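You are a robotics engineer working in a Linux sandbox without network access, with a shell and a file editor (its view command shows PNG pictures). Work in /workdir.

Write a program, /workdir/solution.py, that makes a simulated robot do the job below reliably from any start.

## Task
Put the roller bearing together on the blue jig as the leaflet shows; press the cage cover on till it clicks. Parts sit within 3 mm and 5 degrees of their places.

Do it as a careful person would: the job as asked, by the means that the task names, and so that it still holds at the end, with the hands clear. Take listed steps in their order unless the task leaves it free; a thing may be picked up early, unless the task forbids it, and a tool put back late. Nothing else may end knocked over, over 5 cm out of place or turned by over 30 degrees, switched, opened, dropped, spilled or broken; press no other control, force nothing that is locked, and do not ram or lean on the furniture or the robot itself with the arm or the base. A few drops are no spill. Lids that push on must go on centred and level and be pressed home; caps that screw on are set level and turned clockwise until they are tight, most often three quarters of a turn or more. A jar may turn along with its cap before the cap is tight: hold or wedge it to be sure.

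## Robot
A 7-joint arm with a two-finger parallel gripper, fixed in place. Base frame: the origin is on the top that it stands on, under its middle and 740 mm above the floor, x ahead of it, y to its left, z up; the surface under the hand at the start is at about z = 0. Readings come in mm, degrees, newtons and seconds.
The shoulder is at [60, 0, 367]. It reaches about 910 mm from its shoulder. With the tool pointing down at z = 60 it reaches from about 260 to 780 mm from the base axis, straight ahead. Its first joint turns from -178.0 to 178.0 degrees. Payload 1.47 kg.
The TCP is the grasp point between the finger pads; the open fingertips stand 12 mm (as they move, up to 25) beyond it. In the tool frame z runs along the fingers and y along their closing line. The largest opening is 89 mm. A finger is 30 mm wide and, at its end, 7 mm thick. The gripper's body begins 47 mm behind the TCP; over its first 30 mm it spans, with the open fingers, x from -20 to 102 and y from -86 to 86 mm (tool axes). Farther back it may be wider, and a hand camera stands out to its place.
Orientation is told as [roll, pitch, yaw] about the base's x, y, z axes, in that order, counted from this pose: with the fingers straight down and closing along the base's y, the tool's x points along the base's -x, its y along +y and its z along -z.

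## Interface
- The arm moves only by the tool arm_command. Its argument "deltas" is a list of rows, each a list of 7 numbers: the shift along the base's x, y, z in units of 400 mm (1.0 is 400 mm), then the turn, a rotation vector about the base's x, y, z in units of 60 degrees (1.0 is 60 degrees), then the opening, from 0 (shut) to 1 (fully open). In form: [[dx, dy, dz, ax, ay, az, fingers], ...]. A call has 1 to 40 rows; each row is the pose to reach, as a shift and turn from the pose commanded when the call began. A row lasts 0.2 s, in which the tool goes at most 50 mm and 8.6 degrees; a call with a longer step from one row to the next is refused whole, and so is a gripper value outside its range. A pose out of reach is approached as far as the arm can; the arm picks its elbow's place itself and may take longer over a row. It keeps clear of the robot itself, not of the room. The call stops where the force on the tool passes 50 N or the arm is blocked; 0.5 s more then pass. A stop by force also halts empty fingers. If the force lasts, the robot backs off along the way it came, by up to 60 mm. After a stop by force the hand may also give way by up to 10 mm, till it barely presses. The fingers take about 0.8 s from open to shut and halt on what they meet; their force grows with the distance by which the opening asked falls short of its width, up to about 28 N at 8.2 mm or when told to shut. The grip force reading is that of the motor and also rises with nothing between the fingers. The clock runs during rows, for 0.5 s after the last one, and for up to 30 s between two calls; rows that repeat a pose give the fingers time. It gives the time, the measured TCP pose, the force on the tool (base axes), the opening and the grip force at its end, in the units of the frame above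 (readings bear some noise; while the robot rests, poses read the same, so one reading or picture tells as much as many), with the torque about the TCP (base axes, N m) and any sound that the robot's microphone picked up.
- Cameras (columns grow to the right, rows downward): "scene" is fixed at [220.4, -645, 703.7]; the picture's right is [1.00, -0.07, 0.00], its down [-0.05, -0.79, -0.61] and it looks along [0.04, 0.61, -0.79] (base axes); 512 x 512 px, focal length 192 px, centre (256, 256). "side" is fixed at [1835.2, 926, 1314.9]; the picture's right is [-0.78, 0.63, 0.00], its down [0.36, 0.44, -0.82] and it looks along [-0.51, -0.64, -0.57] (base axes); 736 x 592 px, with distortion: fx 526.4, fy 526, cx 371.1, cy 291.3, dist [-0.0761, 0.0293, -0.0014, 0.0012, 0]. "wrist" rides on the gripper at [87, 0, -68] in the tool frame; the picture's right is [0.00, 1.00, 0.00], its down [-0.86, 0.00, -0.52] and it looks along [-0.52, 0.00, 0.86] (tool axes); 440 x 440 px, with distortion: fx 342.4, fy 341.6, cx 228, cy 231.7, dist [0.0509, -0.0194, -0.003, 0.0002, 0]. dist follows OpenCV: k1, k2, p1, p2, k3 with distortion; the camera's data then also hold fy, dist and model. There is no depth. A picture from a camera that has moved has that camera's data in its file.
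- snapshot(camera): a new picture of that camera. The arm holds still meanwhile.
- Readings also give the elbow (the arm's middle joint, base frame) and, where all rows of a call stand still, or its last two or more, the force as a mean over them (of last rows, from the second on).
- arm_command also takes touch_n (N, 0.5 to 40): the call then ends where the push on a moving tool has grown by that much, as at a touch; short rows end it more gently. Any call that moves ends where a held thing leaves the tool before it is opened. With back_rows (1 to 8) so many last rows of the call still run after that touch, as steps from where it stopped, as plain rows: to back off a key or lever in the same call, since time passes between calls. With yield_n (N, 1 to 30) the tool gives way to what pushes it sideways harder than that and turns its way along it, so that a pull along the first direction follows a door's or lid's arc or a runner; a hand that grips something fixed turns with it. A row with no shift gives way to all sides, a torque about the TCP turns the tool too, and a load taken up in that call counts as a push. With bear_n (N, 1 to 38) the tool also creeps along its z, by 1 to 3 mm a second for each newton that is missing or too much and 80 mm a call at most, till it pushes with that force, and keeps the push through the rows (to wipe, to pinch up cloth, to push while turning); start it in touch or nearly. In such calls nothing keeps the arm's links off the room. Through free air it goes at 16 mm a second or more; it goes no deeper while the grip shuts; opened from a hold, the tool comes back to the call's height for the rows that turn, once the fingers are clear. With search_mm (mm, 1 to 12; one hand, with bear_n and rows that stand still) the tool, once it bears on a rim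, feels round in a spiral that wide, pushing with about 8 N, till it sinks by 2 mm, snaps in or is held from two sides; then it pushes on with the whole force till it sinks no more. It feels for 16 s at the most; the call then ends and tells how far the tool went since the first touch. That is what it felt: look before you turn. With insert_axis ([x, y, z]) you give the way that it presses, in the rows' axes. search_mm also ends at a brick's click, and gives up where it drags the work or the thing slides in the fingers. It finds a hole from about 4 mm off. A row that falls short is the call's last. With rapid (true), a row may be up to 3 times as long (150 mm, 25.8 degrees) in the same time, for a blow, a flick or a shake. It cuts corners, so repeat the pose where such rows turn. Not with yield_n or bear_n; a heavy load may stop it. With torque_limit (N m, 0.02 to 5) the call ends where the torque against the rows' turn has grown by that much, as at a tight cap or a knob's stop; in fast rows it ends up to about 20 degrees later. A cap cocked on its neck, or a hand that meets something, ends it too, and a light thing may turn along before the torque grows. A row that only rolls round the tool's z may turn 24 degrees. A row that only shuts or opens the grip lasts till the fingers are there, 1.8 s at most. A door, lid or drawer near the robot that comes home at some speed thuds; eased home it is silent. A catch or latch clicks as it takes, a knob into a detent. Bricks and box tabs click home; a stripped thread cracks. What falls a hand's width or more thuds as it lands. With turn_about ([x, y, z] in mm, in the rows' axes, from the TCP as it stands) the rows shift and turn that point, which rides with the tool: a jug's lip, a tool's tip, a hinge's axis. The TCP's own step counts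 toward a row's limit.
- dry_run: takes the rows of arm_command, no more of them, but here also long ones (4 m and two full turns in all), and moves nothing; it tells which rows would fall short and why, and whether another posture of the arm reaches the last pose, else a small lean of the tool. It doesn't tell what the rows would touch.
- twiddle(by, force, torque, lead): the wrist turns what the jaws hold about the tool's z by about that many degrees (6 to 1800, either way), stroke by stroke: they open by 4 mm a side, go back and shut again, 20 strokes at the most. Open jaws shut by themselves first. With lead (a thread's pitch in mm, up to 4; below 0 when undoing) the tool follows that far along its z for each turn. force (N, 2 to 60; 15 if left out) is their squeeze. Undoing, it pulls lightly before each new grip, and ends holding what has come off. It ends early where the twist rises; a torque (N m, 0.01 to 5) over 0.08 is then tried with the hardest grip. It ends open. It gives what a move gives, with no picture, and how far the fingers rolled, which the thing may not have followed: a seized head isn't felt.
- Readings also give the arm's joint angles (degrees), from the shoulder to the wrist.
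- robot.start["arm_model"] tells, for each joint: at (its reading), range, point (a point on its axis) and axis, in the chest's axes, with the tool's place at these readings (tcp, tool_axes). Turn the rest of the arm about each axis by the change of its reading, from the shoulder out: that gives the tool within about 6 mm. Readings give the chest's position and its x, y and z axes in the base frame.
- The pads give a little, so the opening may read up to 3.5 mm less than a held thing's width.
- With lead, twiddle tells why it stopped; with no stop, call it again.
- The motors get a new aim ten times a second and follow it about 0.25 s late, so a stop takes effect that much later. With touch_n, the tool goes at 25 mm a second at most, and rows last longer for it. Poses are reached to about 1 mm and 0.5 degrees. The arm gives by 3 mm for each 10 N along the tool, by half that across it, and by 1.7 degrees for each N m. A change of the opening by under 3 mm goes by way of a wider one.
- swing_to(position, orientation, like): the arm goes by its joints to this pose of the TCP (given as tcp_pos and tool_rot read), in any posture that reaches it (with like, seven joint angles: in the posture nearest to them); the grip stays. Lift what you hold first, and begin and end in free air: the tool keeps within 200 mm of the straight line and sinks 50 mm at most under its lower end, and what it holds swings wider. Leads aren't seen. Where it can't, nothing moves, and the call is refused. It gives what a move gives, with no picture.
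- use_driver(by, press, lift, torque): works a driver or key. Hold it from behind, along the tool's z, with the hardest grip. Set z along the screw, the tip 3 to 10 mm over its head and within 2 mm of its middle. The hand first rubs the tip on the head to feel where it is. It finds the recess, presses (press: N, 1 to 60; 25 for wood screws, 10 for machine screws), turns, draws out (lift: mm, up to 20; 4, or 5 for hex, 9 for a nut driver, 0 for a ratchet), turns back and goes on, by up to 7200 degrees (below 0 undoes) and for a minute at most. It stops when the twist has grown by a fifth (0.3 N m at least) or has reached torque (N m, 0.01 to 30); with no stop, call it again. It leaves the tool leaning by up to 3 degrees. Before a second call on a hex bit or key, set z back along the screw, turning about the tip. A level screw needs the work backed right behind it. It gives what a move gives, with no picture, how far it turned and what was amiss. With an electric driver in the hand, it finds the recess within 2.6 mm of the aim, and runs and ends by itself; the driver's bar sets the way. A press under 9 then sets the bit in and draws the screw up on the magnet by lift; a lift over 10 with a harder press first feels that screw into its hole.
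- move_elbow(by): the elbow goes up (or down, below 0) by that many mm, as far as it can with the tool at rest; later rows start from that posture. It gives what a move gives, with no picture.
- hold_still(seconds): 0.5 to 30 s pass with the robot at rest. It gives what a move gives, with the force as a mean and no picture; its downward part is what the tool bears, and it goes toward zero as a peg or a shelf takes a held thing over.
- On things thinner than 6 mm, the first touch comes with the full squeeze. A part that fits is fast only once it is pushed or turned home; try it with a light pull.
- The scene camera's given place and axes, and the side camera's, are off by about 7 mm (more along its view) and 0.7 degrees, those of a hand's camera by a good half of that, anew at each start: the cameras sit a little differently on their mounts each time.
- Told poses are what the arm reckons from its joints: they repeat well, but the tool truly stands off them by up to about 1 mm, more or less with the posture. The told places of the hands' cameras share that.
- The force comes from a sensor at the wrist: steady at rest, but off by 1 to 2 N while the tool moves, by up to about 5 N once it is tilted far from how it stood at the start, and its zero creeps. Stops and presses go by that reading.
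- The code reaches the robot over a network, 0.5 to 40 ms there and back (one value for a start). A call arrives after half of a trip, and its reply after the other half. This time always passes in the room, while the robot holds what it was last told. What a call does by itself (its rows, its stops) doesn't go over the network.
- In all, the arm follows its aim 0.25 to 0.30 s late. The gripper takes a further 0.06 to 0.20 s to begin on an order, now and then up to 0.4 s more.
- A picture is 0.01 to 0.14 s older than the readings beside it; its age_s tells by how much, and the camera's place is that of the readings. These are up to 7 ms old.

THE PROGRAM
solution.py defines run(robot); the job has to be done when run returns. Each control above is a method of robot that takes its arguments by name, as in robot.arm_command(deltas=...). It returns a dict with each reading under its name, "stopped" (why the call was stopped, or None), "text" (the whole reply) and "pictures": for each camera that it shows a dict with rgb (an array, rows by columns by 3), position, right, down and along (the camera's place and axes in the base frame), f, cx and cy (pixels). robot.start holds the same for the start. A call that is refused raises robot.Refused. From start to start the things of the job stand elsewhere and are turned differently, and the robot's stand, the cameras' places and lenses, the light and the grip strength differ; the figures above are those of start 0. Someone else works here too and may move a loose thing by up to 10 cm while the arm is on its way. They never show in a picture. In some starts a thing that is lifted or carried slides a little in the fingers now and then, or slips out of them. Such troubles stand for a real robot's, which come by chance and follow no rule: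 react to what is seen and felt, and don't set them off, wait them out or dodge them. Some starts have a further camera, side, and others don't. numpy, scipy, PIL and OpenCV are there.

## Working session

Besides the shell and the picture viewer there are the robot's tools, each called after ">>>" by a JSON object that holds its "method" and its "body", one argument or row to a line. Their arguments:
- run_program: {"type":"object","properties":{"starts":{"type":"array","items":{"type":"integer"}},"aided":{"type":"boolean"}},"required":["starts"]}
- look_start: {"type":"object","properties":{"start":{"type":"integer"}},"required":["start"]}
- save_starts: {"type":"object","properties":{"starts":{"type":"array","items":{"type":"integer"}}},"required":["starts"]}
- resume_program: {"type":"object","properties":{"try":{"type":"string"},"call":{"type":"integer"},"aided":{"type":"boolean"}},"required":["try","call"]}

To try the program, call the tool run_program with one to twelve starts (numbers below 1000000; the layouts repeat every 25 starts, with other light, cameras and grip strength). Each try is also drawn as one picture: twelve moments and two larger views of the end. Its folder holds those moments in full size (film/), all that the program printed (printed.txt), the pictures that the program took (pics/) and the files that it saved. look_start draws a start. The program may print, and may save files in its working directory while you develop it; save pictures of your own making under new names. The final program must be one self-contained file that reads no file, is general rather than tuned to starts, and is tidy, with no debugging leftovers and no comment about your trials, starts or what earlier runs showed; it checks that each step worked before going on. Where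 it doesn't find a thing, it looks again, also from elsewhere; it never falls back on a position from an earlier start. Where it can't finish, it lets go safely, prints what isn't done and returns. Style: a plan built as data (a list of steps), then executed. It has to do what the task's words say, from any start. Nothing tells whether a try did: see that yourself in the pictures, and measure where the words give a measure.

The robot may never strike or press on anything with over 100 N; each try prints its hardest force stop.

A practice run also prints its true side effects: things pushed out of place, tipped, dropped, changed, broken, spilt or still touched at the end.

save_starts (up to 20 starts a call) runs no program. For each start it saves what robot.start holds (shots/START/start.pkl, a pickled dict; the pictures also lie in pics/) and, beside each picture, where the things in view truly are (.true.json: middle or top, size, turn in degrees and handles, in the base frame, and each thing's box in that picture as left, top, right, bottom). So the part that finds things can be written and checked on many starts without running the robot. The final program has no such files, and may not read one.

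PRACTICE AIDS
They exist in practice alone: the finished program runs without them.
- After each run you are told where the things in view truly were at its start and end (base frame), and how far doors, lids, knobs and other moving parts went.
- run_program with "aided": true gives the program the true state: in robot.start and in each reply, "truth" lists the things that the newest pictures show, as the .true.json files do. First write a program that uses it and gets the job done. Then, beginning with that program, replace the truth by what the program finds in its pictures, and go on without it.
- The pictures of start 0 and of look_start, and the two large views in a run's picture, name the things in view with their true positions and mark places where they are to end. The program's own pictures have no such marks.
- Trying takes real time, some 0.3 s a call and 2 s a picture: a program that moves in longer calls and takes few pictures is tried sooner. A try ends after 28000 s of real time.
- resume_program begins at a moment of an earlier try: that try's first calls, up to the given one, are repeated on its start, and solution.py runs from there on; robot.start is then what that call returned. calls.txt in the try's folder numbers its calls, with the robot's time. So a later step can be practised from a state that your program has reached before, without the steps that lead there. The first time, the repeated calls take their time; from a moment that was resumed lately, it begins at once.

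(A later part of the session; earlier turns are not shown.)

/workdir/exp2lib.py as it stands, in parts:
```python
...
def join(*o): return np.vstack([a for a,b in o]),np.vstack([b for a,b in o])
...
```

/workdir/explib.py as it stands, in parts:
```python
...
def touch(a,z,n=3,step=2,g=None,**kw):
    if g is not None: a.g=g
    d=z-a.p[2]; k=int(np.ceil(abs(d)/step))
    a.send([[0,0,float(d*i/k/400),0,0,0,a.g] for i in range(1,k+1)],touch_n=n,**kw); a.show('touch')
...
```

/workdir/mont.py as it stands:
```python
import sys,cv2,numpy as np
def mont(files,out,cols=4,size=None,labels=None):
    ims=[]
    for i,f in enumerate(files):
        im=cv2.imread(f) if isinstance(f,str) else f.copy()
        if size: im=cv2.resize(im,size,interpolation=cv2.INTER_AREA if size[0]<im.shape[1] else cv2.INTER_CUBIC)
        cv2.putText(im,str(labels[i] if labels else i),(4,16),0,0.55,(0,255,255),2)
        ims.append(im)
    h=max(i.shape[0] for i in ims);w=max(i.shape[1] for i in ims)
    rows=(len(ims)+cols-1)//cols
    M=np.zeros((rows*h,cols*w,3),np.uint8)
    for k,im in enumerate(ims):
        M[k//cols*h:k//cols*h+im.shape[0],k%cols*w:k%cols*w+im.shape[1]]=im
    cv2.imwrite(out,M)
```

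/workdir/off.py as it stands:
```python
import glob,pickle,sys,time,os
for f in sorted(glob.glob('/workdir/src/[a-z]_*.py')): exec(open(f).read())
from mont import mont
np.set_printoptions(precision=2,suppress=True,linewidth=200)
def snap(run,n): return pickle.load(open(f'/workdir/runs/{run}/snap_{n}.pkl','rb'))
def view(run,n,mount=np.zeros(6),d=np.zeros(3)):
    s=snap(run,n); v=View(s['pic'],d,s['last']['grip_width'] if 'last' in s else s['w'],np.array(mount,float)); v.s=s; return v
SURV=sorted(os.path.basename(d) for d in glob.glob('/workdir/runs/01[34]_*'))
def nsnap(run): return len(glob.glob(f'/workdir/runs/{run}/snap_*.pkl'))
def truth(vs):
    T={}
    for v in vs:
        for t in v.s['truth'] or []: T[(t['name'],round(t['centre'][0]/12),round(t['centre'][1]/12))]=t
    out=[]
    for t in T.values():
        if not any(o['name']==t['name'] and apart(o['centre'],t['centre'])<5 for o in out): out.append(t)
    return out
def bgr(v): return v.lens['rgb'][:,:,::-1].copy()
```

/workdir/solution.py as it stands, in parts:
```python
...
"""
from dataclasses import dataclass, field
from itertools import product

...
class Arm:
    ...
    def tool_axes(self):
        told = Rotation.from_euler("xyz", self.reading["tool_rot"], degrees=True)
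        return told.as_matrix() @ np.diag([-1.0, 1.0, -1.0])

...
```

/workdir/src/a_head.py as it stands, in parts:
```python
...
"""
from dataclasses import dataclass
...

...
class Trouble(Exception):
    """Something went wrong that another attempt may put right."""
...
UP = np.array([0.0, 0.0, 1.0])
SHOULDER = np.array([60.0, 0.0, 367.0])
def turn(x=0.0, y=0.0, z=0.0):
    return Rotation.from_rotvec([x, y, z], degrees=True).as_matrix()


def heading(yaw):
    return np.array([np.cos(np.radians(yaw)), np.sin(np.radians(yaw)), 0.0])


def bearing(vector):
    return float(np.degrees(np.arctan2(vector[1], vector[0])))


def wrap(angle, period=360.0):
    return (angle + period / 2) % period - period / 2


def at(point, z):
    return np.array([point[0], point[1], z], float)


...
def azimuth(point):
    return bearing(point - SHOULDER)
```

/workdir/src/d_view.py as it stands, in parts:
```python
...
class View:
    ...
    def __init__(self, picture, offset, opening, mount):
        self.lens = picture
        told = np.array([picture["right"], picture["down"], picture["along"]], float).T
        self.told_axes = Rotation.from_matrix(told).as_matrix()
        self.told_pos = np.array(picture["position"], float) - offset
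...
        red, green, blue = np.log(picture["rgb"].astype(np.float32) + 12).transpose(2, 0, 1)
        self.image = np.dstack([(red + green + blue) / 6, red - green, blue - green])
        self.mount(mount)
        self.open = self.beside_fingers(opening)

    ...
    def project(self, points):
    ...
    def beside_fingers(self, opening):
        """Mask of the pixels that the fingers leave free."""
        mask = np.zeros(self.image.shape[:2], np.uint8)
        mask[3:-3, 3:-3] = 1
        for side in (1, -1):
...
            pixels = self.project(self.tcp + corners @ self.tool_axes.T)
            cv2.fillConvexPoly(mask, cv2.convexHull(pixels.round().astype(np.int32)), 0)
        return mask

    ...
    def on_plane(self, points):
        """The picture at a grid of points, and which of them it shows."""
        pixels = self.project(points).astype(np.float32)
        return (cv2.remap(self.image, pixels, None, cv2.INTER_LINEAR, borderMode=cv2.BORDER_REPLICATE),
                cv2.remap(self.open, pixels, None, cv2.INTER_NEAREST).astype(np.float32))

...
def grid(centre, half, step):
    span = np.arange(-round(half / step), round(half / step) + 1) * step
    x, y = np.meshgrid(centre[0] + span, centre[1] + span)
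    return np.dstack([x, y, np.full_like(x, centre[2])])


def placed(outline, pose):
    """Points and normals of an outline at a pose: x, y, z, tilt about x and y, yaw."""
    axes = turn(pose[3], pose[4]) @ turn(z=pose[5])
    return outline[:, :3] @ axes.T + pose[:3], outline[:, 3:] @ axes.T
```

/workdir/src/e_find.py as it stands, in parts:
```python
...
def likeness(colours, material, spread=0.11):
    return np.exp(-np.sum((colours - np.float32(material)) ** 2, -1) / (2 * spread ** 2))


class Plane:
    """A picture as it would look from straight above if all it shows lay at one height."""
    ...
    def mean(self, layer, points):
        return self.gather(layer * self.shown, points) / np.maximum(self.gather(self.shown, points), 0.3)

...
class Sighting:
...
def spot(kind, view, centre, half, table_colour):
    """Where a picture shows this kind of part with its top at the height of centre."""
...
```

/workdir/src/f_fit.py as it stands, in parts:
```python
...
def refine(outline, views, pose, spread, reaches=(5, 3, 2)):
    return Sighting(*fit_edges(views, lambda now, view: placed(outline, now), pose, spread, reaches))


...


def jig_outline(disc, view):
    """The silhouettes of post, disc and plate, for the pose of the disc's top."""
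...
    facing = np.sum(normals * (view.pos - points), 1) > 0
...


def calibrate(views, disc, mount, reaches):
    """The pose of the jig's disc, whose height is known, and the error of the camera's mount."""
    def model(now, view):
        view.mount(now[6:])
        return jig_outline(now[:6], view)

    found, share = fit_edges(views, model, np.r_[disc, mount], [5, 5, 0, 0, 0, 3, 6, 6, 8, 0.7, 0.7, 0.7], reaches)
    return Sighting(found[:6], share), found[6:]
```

```bash
cd /workdir; cat > src/b_parts.py <<'E'


# --------------------------------------------------------------------------- the parts

DISC = 22.0             # the jig's disc above the table
POST = 11.0             # its post above the disc
PITCH = 37.5            # radius of the pockets' circle
CARRY = 55.0            # a carried part's underside above the table


def circles(*edges, count=48):
    """Outline of round edges (radius, height): rows of point and outward normal."""
    out = np.array([heading(a) for a in np.arange(count) * 360 / count])
    return np.vstack([np.c_[out * abs(radius) + UP * z, out * np.sign(radius)] for radius, z in edges])


def repeated(rows, count):
    one = np.array(rows, float).reshape(-1, 3)
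    return np.vstack([(one @ turn(z=360 / count * k).T).reshape(-1, 6) for k in range(count)])


def prong_tops():
    """Outline of the cage's eight prongs, with a pocket at yaw 0."""
    rim = [np.r_[heading(a) * radius, heading(a) * side]
           for radius, side in ((43.5, 1), (33.6, -1)) for a in np.linspace(15.5, 29.5, 4)]
    pocket = [np.r_[heading(0) * PITCH + heading(a) * 9.2, -heading(a)] for a in (72, 90, 106, -72, -90, -106)]
    return repeated(rim + pocket, 8)


@dataclass(frozen=True, eq=False)
class Kind:
    name: str
    outline: np.ndarray     # edges of the top face
    radius: float
    height: float
    rests: tuple            # heights of what it may lie on
    seat: float             # its top above the disc, once fitted
    mouth: float            # how far above its seat it meets the parts that guide it
    held: float             # the opening that the hand reads when holding it
    opening: float          # the opening with which the hand goes down on it
    release: float          # the opening with which the hand lets go of it
    depth: float            # how far below its top the fingertips take it
    wall: float = 0.0       # radius at which its wall is taken, if not across
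    period: float = 0.0     # turn after which it looks the same, if not round


STEEL_RING = circles((32.0, -0.2), (-20.6, -0.3))
FLAT = Kind("flat steel ring", STEEL_RING, radius=32.5, height=5, rests=(18, 0), seat=5, mouth=11,
            held=64.8, opening=76, release=72, depth=4.2)
CAGE = Kind("pronged cage", prong_tops(), radius=43.5, height=22, rests=(0,), seat=22, mouth=5,
            held=85.8, opening=88.8, release=88.8, depth=14, period=45)
ROLLER = Kind("roller", circles((8.3, -0.4), count=32), radius=8.75, height=17, rests=(1.5,), seat=22, mouth=17,
              held=17.4, opening=30, release=24, depth=7.5)
INNER = Kind("ribbed inner ring", STEEL_RING, radius=32.5, height=22, rests=(0,), seat=27, mouth=17,
             held=64.4, opening=76, release=72, depth=4.2)
COVER = Kind("cage cover", circles((43.3, -0.1), (-33.6, -0.1)), radius=43.5, height=5, rests=(18, 0), seat=27,
             mouth=5, held=86.8, opening=88.8, release=88.8, depth=4.0)
OUTER = Kind("large outer ring", circles((54.4, -0.5), (-47.4, -0.8)), radius=55, height=27, rests=(0,), seat=27,
             mouth=22, held=10.4, opening=26, release=20, depth=13.5, wall=50.5)
E
cat > src/c_arm.py <<'E'


# --------------------------------------------------------------------------- the arm

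WIDEST = 88.8
CAMERA_ON_TOOL = np.array([86.5, 0.0, -67.6])
CAMERA_AXES = turn(y=-31.15) @ turn(z=90)
FINGER = ((0, 11.5, 7.5), (12, 16, 10), (35, 17, 15), (58, 17, 30))     # back from the tip, half width, thickness
BODY = np.array([point for x, y, z in (((-20, 102), 86, (-47, -77)), ((-42, 108), 60, (-90, -130)),
                                       ((-50, 50), 50, (-170, -290)))
                 for point in product(np.linspace(*x, 7), np.linspace(-y, y, 9), np.linspace(*z, 2))])
REACH = 636.0           # from the shoulder to the wrist, with the elbow still a little bent


def tip_length(opening):
    """How far the fingertips stand beyond the TCP."""
    return float(np.interp(opening, [0, 10, 18, 30, 50, 65, 75, 86, WIDEST],
                           [24, 24.7, 25, 24.7, 22.8, 19.9, 17.1, 13.2, 12.1]))


def finger_points(opening, side):
    return np.array([(x * half, side * (opening / 2 + y), tip_length(opening) - back)
                     for back, half, thick in FINGER for x in np.linspace(-1, 1, 5) for y in (0, thick)])


@dataclass
class Pose:
    """The TCP, the heading of the camera's side, and the fingers' lean toward that side."""
    pos: np.ndarray
    yaw: float
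    lean: float = 0.0

    @cached_property
    def axes(self):
        return turn(z=self.yaw) @ turn(y=-self.lean) @ np.diag([1.0, -1.0, -1.0])

    @property
    def spin(self):
        return wrap(self.yaw - azimuth(self.pos))

    @property
    def wrist(self):
        flange = self.pos - 247 * self.axes[:, 2]
        aside = np.cross(self.axes[:, 2], np.cross(SHOULDER - flange, self.axes[:, 2]))
        return flange + 76 * aside / np.linalg.norm(aside)

    @property
    def in_reach(self):
        return np.linalg.norm(self.wrist - SHOULDER) < REACH and abs(self.spin) < 166

    def moved(self, shift):
        return Pose(self.pos + shift, self.yaw, self.lean)

    def back(self, distance):
        return self.moved(-distance * self.axes[:, 2])

    def at_least(self, z):
        return self.moved(UP * max(0, z - self.pos[2]))

    def carry(self, points):
        return self.pos + points @ self.axes.T

    def fingers(self, opening):
        return self.carry(np.vstack([finger_points(opening, side) for side in (1, -1)]))

    def forearm(self):
        half = np.linalg.norm(self.wrist - SHOULDER) / 2
        elbow = (self.wrist + SHOULDER) / 2 + UP * np.sqrt(max(0, 322 ** 2 - half ** 2))
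        return np.linspace(self.wrist, elbow, 8)


def outward(angle, radius, z, lean=0.0):
    return Pose(at(SHOULDER, z) + heading(angle) * radius, angle, lean)


def between(a, b, step=45.0):
    """Poses on the straight way from a to b, a row apart, within the last joint's range."""
    swing = wrap(azimuth(b.pos) - azimuth(a.pos)) + b.spin - a.spin
    shift, tilt = b.pos - a.pos, b.lean - a.lean
    count = int(max(1, np.ceil(np.linalg.norm(shift) / step), np.ceil(np.hypot(swing, tilt) / 7.5)))
    return [Pose(a.pos + shift * k, a.yaw + swing * k, a.lean + tilt * k)
            for k in np.arange(1, count + 1) / count]


class Arm:
    """Moves to poses in the base frame, always reckoned from the newest reading."""

    def __init__(self, robot):
        self.robot = robot
        self.reading = robot.start
        self.opening = min(WIDEST, robot.start["grip_width"])
        self.sounds = []

    @property
    def tcp(self):
        return np.array(self.reading["tcp_pos"], float)

    @property
    def axes(self):
        told = Rotation.from_euler("xyz", self.reading["tool_rot"], degrees=True)
        return told.as_matrix() @ np.diag([-1.0, 1.0, -1.0])

    @property
    def pose(self):
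        yaw = bearing(self.axes[:, 1]) + 90
        return Pose(self.tcp, yaw, float(np.degrees(np.arcsin(self.axes[:, 2] @ heading(yaw)))))

    @property
    def width(self):
        return self.reading["grip_width"]

    def rows(self, poses):
        tcp, axes = self.tcp, self.axes
        return [[*map(float, (pose.pos - tcp) / 400),
                 *map(float, Rotation.from_matrix(pose.axes @ axes.T).as_rotvec(degrees=True) / 60),
                 self.opening / WIDEST] for pose in poses]

    def send(self, rows, **options):
        """Runs rows; tells whether they ran to their end."""
        self.reading = self.robot.arm_command(deltas=rows, **options)
        self.sounds.append(str(self.reading.get("heard", "")))
        return not self.reading["stopped"] and not any("out of reach" in key for key in self.reading)

    def can_follow(self, poses):
        rows = self.rows(poses[::-len(poses) // 20][::-1])
        try:
            return "fall short" not in self.robot.dry_run(deltas=rows)["text"]
        except self.robot.Refused:
            return False

    def follow(self, poses):
        poses = poses + poses[-1:]
        for first in range(0, len(poses), 20):
            if not self.send(self.rows(poses[first:first + 20])):
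                raise Trouble(f"the arm stopped on its way: {self.reading['stopped'] or 'out of reach'}")

    def move(self, pose, step=45.0):
        self.follow(between(self.pose, pose, step))

    def settle(self, pose):
        """Takes out what the joints fall short of a pose close by."""
        for _ in range(4):
            self.move(pose, 10)
            if np.abs(self.tcp - pose.pos).max() < 0.35:
                break

    def feel(self, shift, force=4.0):
        """Goes slowly by a shift, or till a touch."""
        count = int(np.clip(np.ceil(np.linalg.norm(shift) / 2), 1, 39))
        rows = [[*map(float, shift * k / count / 400), 0, 0, 0, self.opening / WIDEST] for k in range(1, count + 1)]
        self.send(rows + rows[-1:], touch_n=force)

    def grip(self, opening):
        self.opening = float(np.clip(opening, 0, WIDEST))
        self.send([[0, 0, 0, 0, 0, 0, self.opening / WIDEST]])

    def raise_elbow(self):
        if abs(self.reading["joint angles"][2]) > 15:
            self.reading = self.robot.move_elbow(by=150)

    def swing(self, pose):
        """Goes by the joints into the posture with the elbow up; for moves high in free air."""
        told = Rotation.from_matrix(pose.axes @ np.diag([-1.0, 1.0, -1.0])).as_euler("xyz", degrees=True)
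        self.reading = self.robot.swing_to(position=pose.pos.tolist(), orientation=told.tolist(),
                                           like=[azimuth(pose.pos), 0, 0, 120, 0, 60, -pose.spin])
E
python - <<'E'
import re
p='/workdir/src/a_head.py'; s=open(p).read()
s=s.replace("from dataclasses import dataclass, field\nfrom itertools import product","from dataclasses import dataclass\nfrom functools import cached_property\nfrom itertools import islice, product")
open(p,'w').write(s)
p='/workdir/src/d_view.py'; s=open(p).read()
old=s[s.index("            corners = [(x * half"):s.index("            cv2.fillConvexPoly")]
s=s.replace(old,"            corners = finger_points(opening - 1.4, side) + UP\n            pixels = self.project(self.told_pos + (corners - CAMERA_ON_TOOL) @ self.tool_axes.T)\n").replace("        tool = self.told_axes @ CAMERA_AXES.T\n","")
s=s.replace("""        self.told_pos = np.array(picture["position"], float) - offset
""","""        self.told_pos = np.array(picture["position"], float) - offset
        self.tool_axes = self.told_axes @ CAMERA_AXES.T
        self.tcp = self.told_pos - self.tool_axes @ CAMERA_ON_TOOL
""").replace("self.project(self.told_pos + (corners - CAMERA_ON_TOOL) @ self.tool_axes.T)","self.project(self.tcp + corners @ self.tool_axes.T)")
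open(p,'w').write(s)
p='/workdir/src/f_fit.py'; s=open(p).read()
old=s[s.index("def jig_outline"):s.index("def calibrate")]
s=s.replace(old,'''JIG_EDGES = np.vstack([circles((19.6, 8.9), (57.8, -1.15)),
                       repeated([[69.25, y, -11.5, 1, 0, 0] for y in np.linspace(-60, 60, 12)], 4)])
JIG_SIDES = np.repeat([8.9, 7.85, 8.0], 48)


def jig_outline(disc, view):
    """The silhouettes of post, disc and plate, for the pose of the disc's top."""
    points, normals = placed(JIG_EDGES, disc)
    facing = np.sum(normals * (view.pos - points), 1) > 0
    return points - np.outer(facing * JIG_SIDES, UP), normals


''')
open(p,'w').write(s)
E
cat > t7.py <<'E'
from off import *
M=np.array([-5.55,3.4,-0.1,-0.17,-0.14,0.18]); d=np.array([0.61,-0.74,0.6])
vs=[view('008_start1',f'c{k}',d=d) for k in range(20)]
j,M=calibrate([vs[i] for i in (0,1,2,9,11,12,13,14,15,16,17)],np.r_[450,-240,23.1,0,0,2.],np.zeros(6),(20,10,5,3,2)); print(j,M)
im,sh=vs[0].on_plane(grid(at(j.top,0),200,4)); tc=np.median(im[sh>0],0)[1:]
def G(n):
    for r in('012','010','009'):
        if os.path.exists(f'runs/{r}_start1/snap_{n}.pkl'): return view(f'{r}_start1',n,M,d)
ims=[]
for k,names,xy,z in((FLAT,'flat flat2',(614,-259),24),(CAGE,'cage cage2 cage3',None,23),(ROLLER,'r0a',None,18),(ROLLER,'r1a',None,18),(ROLLER,'r3a',None,18),(ROLLER,'r2a',None,22),(INNER,'in0 in1',(458,-386),23),(COVER,'co0 co1 co2',(729,-256),24),(OUTER,'ou0 ou1',(672,-107),28),(CAGE,'cage9 r0e r3e r7e all',(450,-240),45),(FLAT,'flat7',(450,-240),28),(INNER,'in5',(450,-240),50),(COVER,'co6',(450,-240),50),(OUTER,'ou6',(450,-240),50)):
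    V=[G(n) for n in names.split()]; fits=[]
    for n,v in zip(names.split(),V):
        c=at(xy,z) if xy else (at(V[-1].tcp,z))
        t=time.time(); s=spot(k,v,c,40,tc)
        if not s: print(k.name,n,'none'); s=[Sighting(np.r_[c,0,0,0],0)]
        f=refine(k.outline,[v],s[0].pose,[3,3,0 if k is ROLLER else 2,0,0,3*(k.period>0)])
        print(k.name,n,s[0].pose[[0,1,5]],[round(float(x.score),2) for x in s[:3]],f.pose[[0,1,2,5]],round(f.score,2),round(time.time()-t,2))
    if len(V)>1 and z<40: f=refine(k.outline,V,f.pose,[3,3,2,0,0,3*(k.period>0)]); print('   joint',f.pose[[0,1,2,5]],round(f.score,2))
E
python t7.py
```

```text
Sighting(pose=array([ 449.85, -240.14,   23.1 ,    0.  ,    0.  ,   -0.01]), score=0.9054242002781642) [-5.38  2.97 -0.07 -0.22 -0.22  0.2 ]
flat steel ring flat [ 615.12 -259.      0.  ] [0.92, 0.35, 0.34] [ 614.74 -258.97   23.41    0.  ] 0.9 0.07
flat steel ring flat2 [ 614.89 -259.      0.  ] [0.87] [ 614.86 -258.86   24.47    0.  ] 0.92 0.09
   joint [ 614.77 -258.94   24.32    0.  ] 0.88
pronged cage cage [ 325.79 -105.68    5.  ] [0.7] [ 325.74 -104.97   22.47    6.77] 0.96 0.24
pronged cage cage2 [ 325.81 -104.92    5.  ] [0.73] [ 325.88 -104.9    23.42    6.76] 0.99 0.3
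pronged cage cage3 [ 325.62 -105.04    5.  ] [0.72] [ 325.97 -104.88   23.49    6.76] 0.93 0.35
   joint [ 325.88 -104.9    23.39    6.77] 0.96
roller r0a [ 410.68 -124.18    0.  ] [0.92] [ 410.68 -123.96   18.      0.  ] 1.0 0.06
roller r1a [ 509.43 -127.12    0.  ] [0.9] [ 509.34 -126.82   18.      0.  ] 0.97 0.06
roller r3a [ 227.74 -428.34    0.  ] [0.91] [ 227.71 -428.12   18.      0.  ] 0.97 0.06
roller r2a [ 227.77 -264.46    0.  ] [0.95] [ 227.91 -264.37   22.      0.  ] 1.0 0.06
ribbed inner ring in0 [ 458.55 -386.      0.  ] [0.92] [ 458.07 -386.21   22.57    0.  ] 0.98 0.05
ribbed inner ring in1 [ 458.  -387.2    0. ] [0.75, 0.31, 0.3] [ 457.65 -387.69   23.19    0.  ] 0.52 0.1
   joint [ 458.16 -386.76   23.57    0.  ] 0.66
cage cover co0 [ 729.55 -257.1     0.  ] [0.9, 0.43, 0.38] [ 729.24 -256.99   23.23    0.  ] 0.85 0.05
cage cover co1 [ 729.4 -256.8    0. ] [0.89, 0.39, 0.38] [ 729.44 -256.88   23.98    0.  ] 0.81 0.08
cage cover co2 [ 729.  -257.6    0. ] [0.87, 0.4, 0.36] [ 729.46 -257.62   24.35    0.  ] 0.72 0.08
   joint [ 729.47 -257.08   24.08    0.  ] 0.7
large outer ring ou0 [ 672.61 -107.      0.  ] [0.93, 0.55, 0.54] [ 672.   -107.34   27.34    0.  ] 0.78 0.05
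large outer ring ou1 [ 672.4 -109.4    0. ] [0.43, 0.31] [ 672.87 -108.31   28.39    0.  ] 0.81 0.1
   joint [ 672.22 -107.64   27.02    0.  ] 0.76
pronged cage cage9 [ 450.   -241.68    0.  ] [0.82] [ 449.85 -241.72   44.58   -0.15] 0.8 0.22
pronged cage r0e [ 448.98 -241.02    0.  ] [0.85, 0.32] [ 449.03 -241.25   45.75    0.08] 0.93 0.22
pronged cage r3e [ 448.91 -242.18    0.  ] [0.75] [ 448.82 -242.01   45.82    1.46] 0.88 0.19
pronged cage r7e [ 448.37 -240.      0.  ] [0.79] [ 448.61 -240.06   44.93    1.55] 0.94 0.2
pronged cage all [ 448.34 -239.45    0.  ] [0.8] [ 448.56 -239.64   44.83    1.62] 0.89 0.21
flat steel ring flat7 none
flat steel ring flat7 [ 450. -240.    0.] [0.0] [ 450.8  -241.25   30.66    0.  ] 0.81 0.06
ribbed inner ring in5 [ 450.   -241.07    0.  ] [0.7, 0.39, 0.33] [ 450.1  -240.86   50.61    0.  ] 0.88 0.06
cage cover co6 [ 449.53 -240.47    0.  ] [0.95, 0.45, 0.44] [ 449.08 -240.5    49.71    0.  ] 0.79 0.07
large outer ring ou6 [ 450.53 -240.53    0.  ] [0.92, 0.63, 0.62] [ 450.32 -240.47   50.46    0.  ] 0.78 0.07
```

```bash
cd /workdir; cat > t8.py <<'E'
exec(open('t7.py').read().split("ims=[]")[0])
for n in 'cage9 r0e r1e r3e r5e r7e all in5'.split():
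    v=G(n); c=refine(CAGE.outline,[v],np.r_[449.5,-241,45.1,0,0,0],[2,2,0,0,0,2])
    out=[]
    for k in range(8):
        p=c.top+heading(c.pose[5]+45*k)*PITCH
        f=refine(ROLLER.outline,[v],np.r_[p,0,0,0],[1,1,0,0,0,0],(3,2))
        pl=Plane(v,p,14); im,sh=v.on_plane(placed(circles((2,0),(4,0),(6.5,0)),np.r_[p,0,0,0])[0][None])
        out.append(f'{f.score:.2f}/{im[0].std(0).sum():.2f}/{likeness(im[0,:,1:]-tc,STEEL).mean():.2f}')
    print(n,c.pose[[0,1,5]],round(c.score,2),' '.join(out))
E
python t8.py
```

```text
Sighting(pose=array([ 449.85, -240.14,   23.1 ,    0.  ,    0.  ,   -0.01]), score=0.9054242002781642) [-5.38  2.97 -0.07 -0.22 -0.22  0.2 ]
cage9 [ 450.02 -241.67   -0.16] 0.84 0.33/0.29/0.05 0.34/0.38/0.11 0.28/0.41/0.14 0.66/0.50/0.31 0.47/0.51/0.39 0.50/0.55/0.35 0.59/0.48/0.20 0.58/0.39/0.09
r0e [ 448.84 -240.96    0.02] 0.92 0.91/0.03/0.97 0.70/0.84/0.40 0.62/0.47/0.74 0.56/0.78/0.32 0.62/1.08/0.37 0.47/0.59/0.06 0.38/0.64/0.42 0.53/0.52/0.54
r1e [ 448.19 -240.77    1.29] 0.9 0.84/0.03/0.97 1.00/0.02/0.97 0.69/0.82/0.33 0.70/0.67/0.57 0.50/0.55/0.21 0.66/1.10/0.32 0.47/0.50/0.06 0.28/0.61/0.49
r3e [ 448.64 -242.32    1.54] 0.86 0.94/0.02/0.97 0.94/0.02/0.97 0.62/0.61/0.47 1.00/0.01/0.98 0.75/0.68/0.30 0.57/0.45/0.73 0.41/0.54/0.48 0.69/0.65/0.42
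r5e [ 448.63 -240.84    1.07] 0.86 0.78/0.03/0.97 0.88/0.04/0.97 0.41/0.55/0.48 0.94/0.05/0.96 1.00/0.03/0.97 0.97/0.02/0.97 0.44/0.61/0.38 0.38/0.64/0.44
r7e [ 448.66 -240.05    1.56] 0.92 0.88/0.02/0.97 1.00/0.03/0.97 0.59/0.57/0.07 0.94/0.01/0.97 0.97/0.01/0.97 0.96/0.09/0.97 0.97/0.02/0.98 0.97/0.02/0.98
all [ 448.58 -239.69    1.47] 0.89 0.91/0.01/0.96 0.94/0.02/0.97 0.97/0.02/0.97 1.00/0.01/0.97 0.97/0.02/0.97 0.97/0.01/0.98 1.00/0.01/0.97 1.00/0.02/0.97
in5 [ 448.79 -240.05    1.53] 0.62 0.81/0.08/0.94 0.69/0.08/0.96 0.72/0.04/0.97 0.69/0.04/0.97 0.62/0.03/0.97 0.59/0.04/0.97 0.69/0.05/0.97 0.78/0.09/0.97
```

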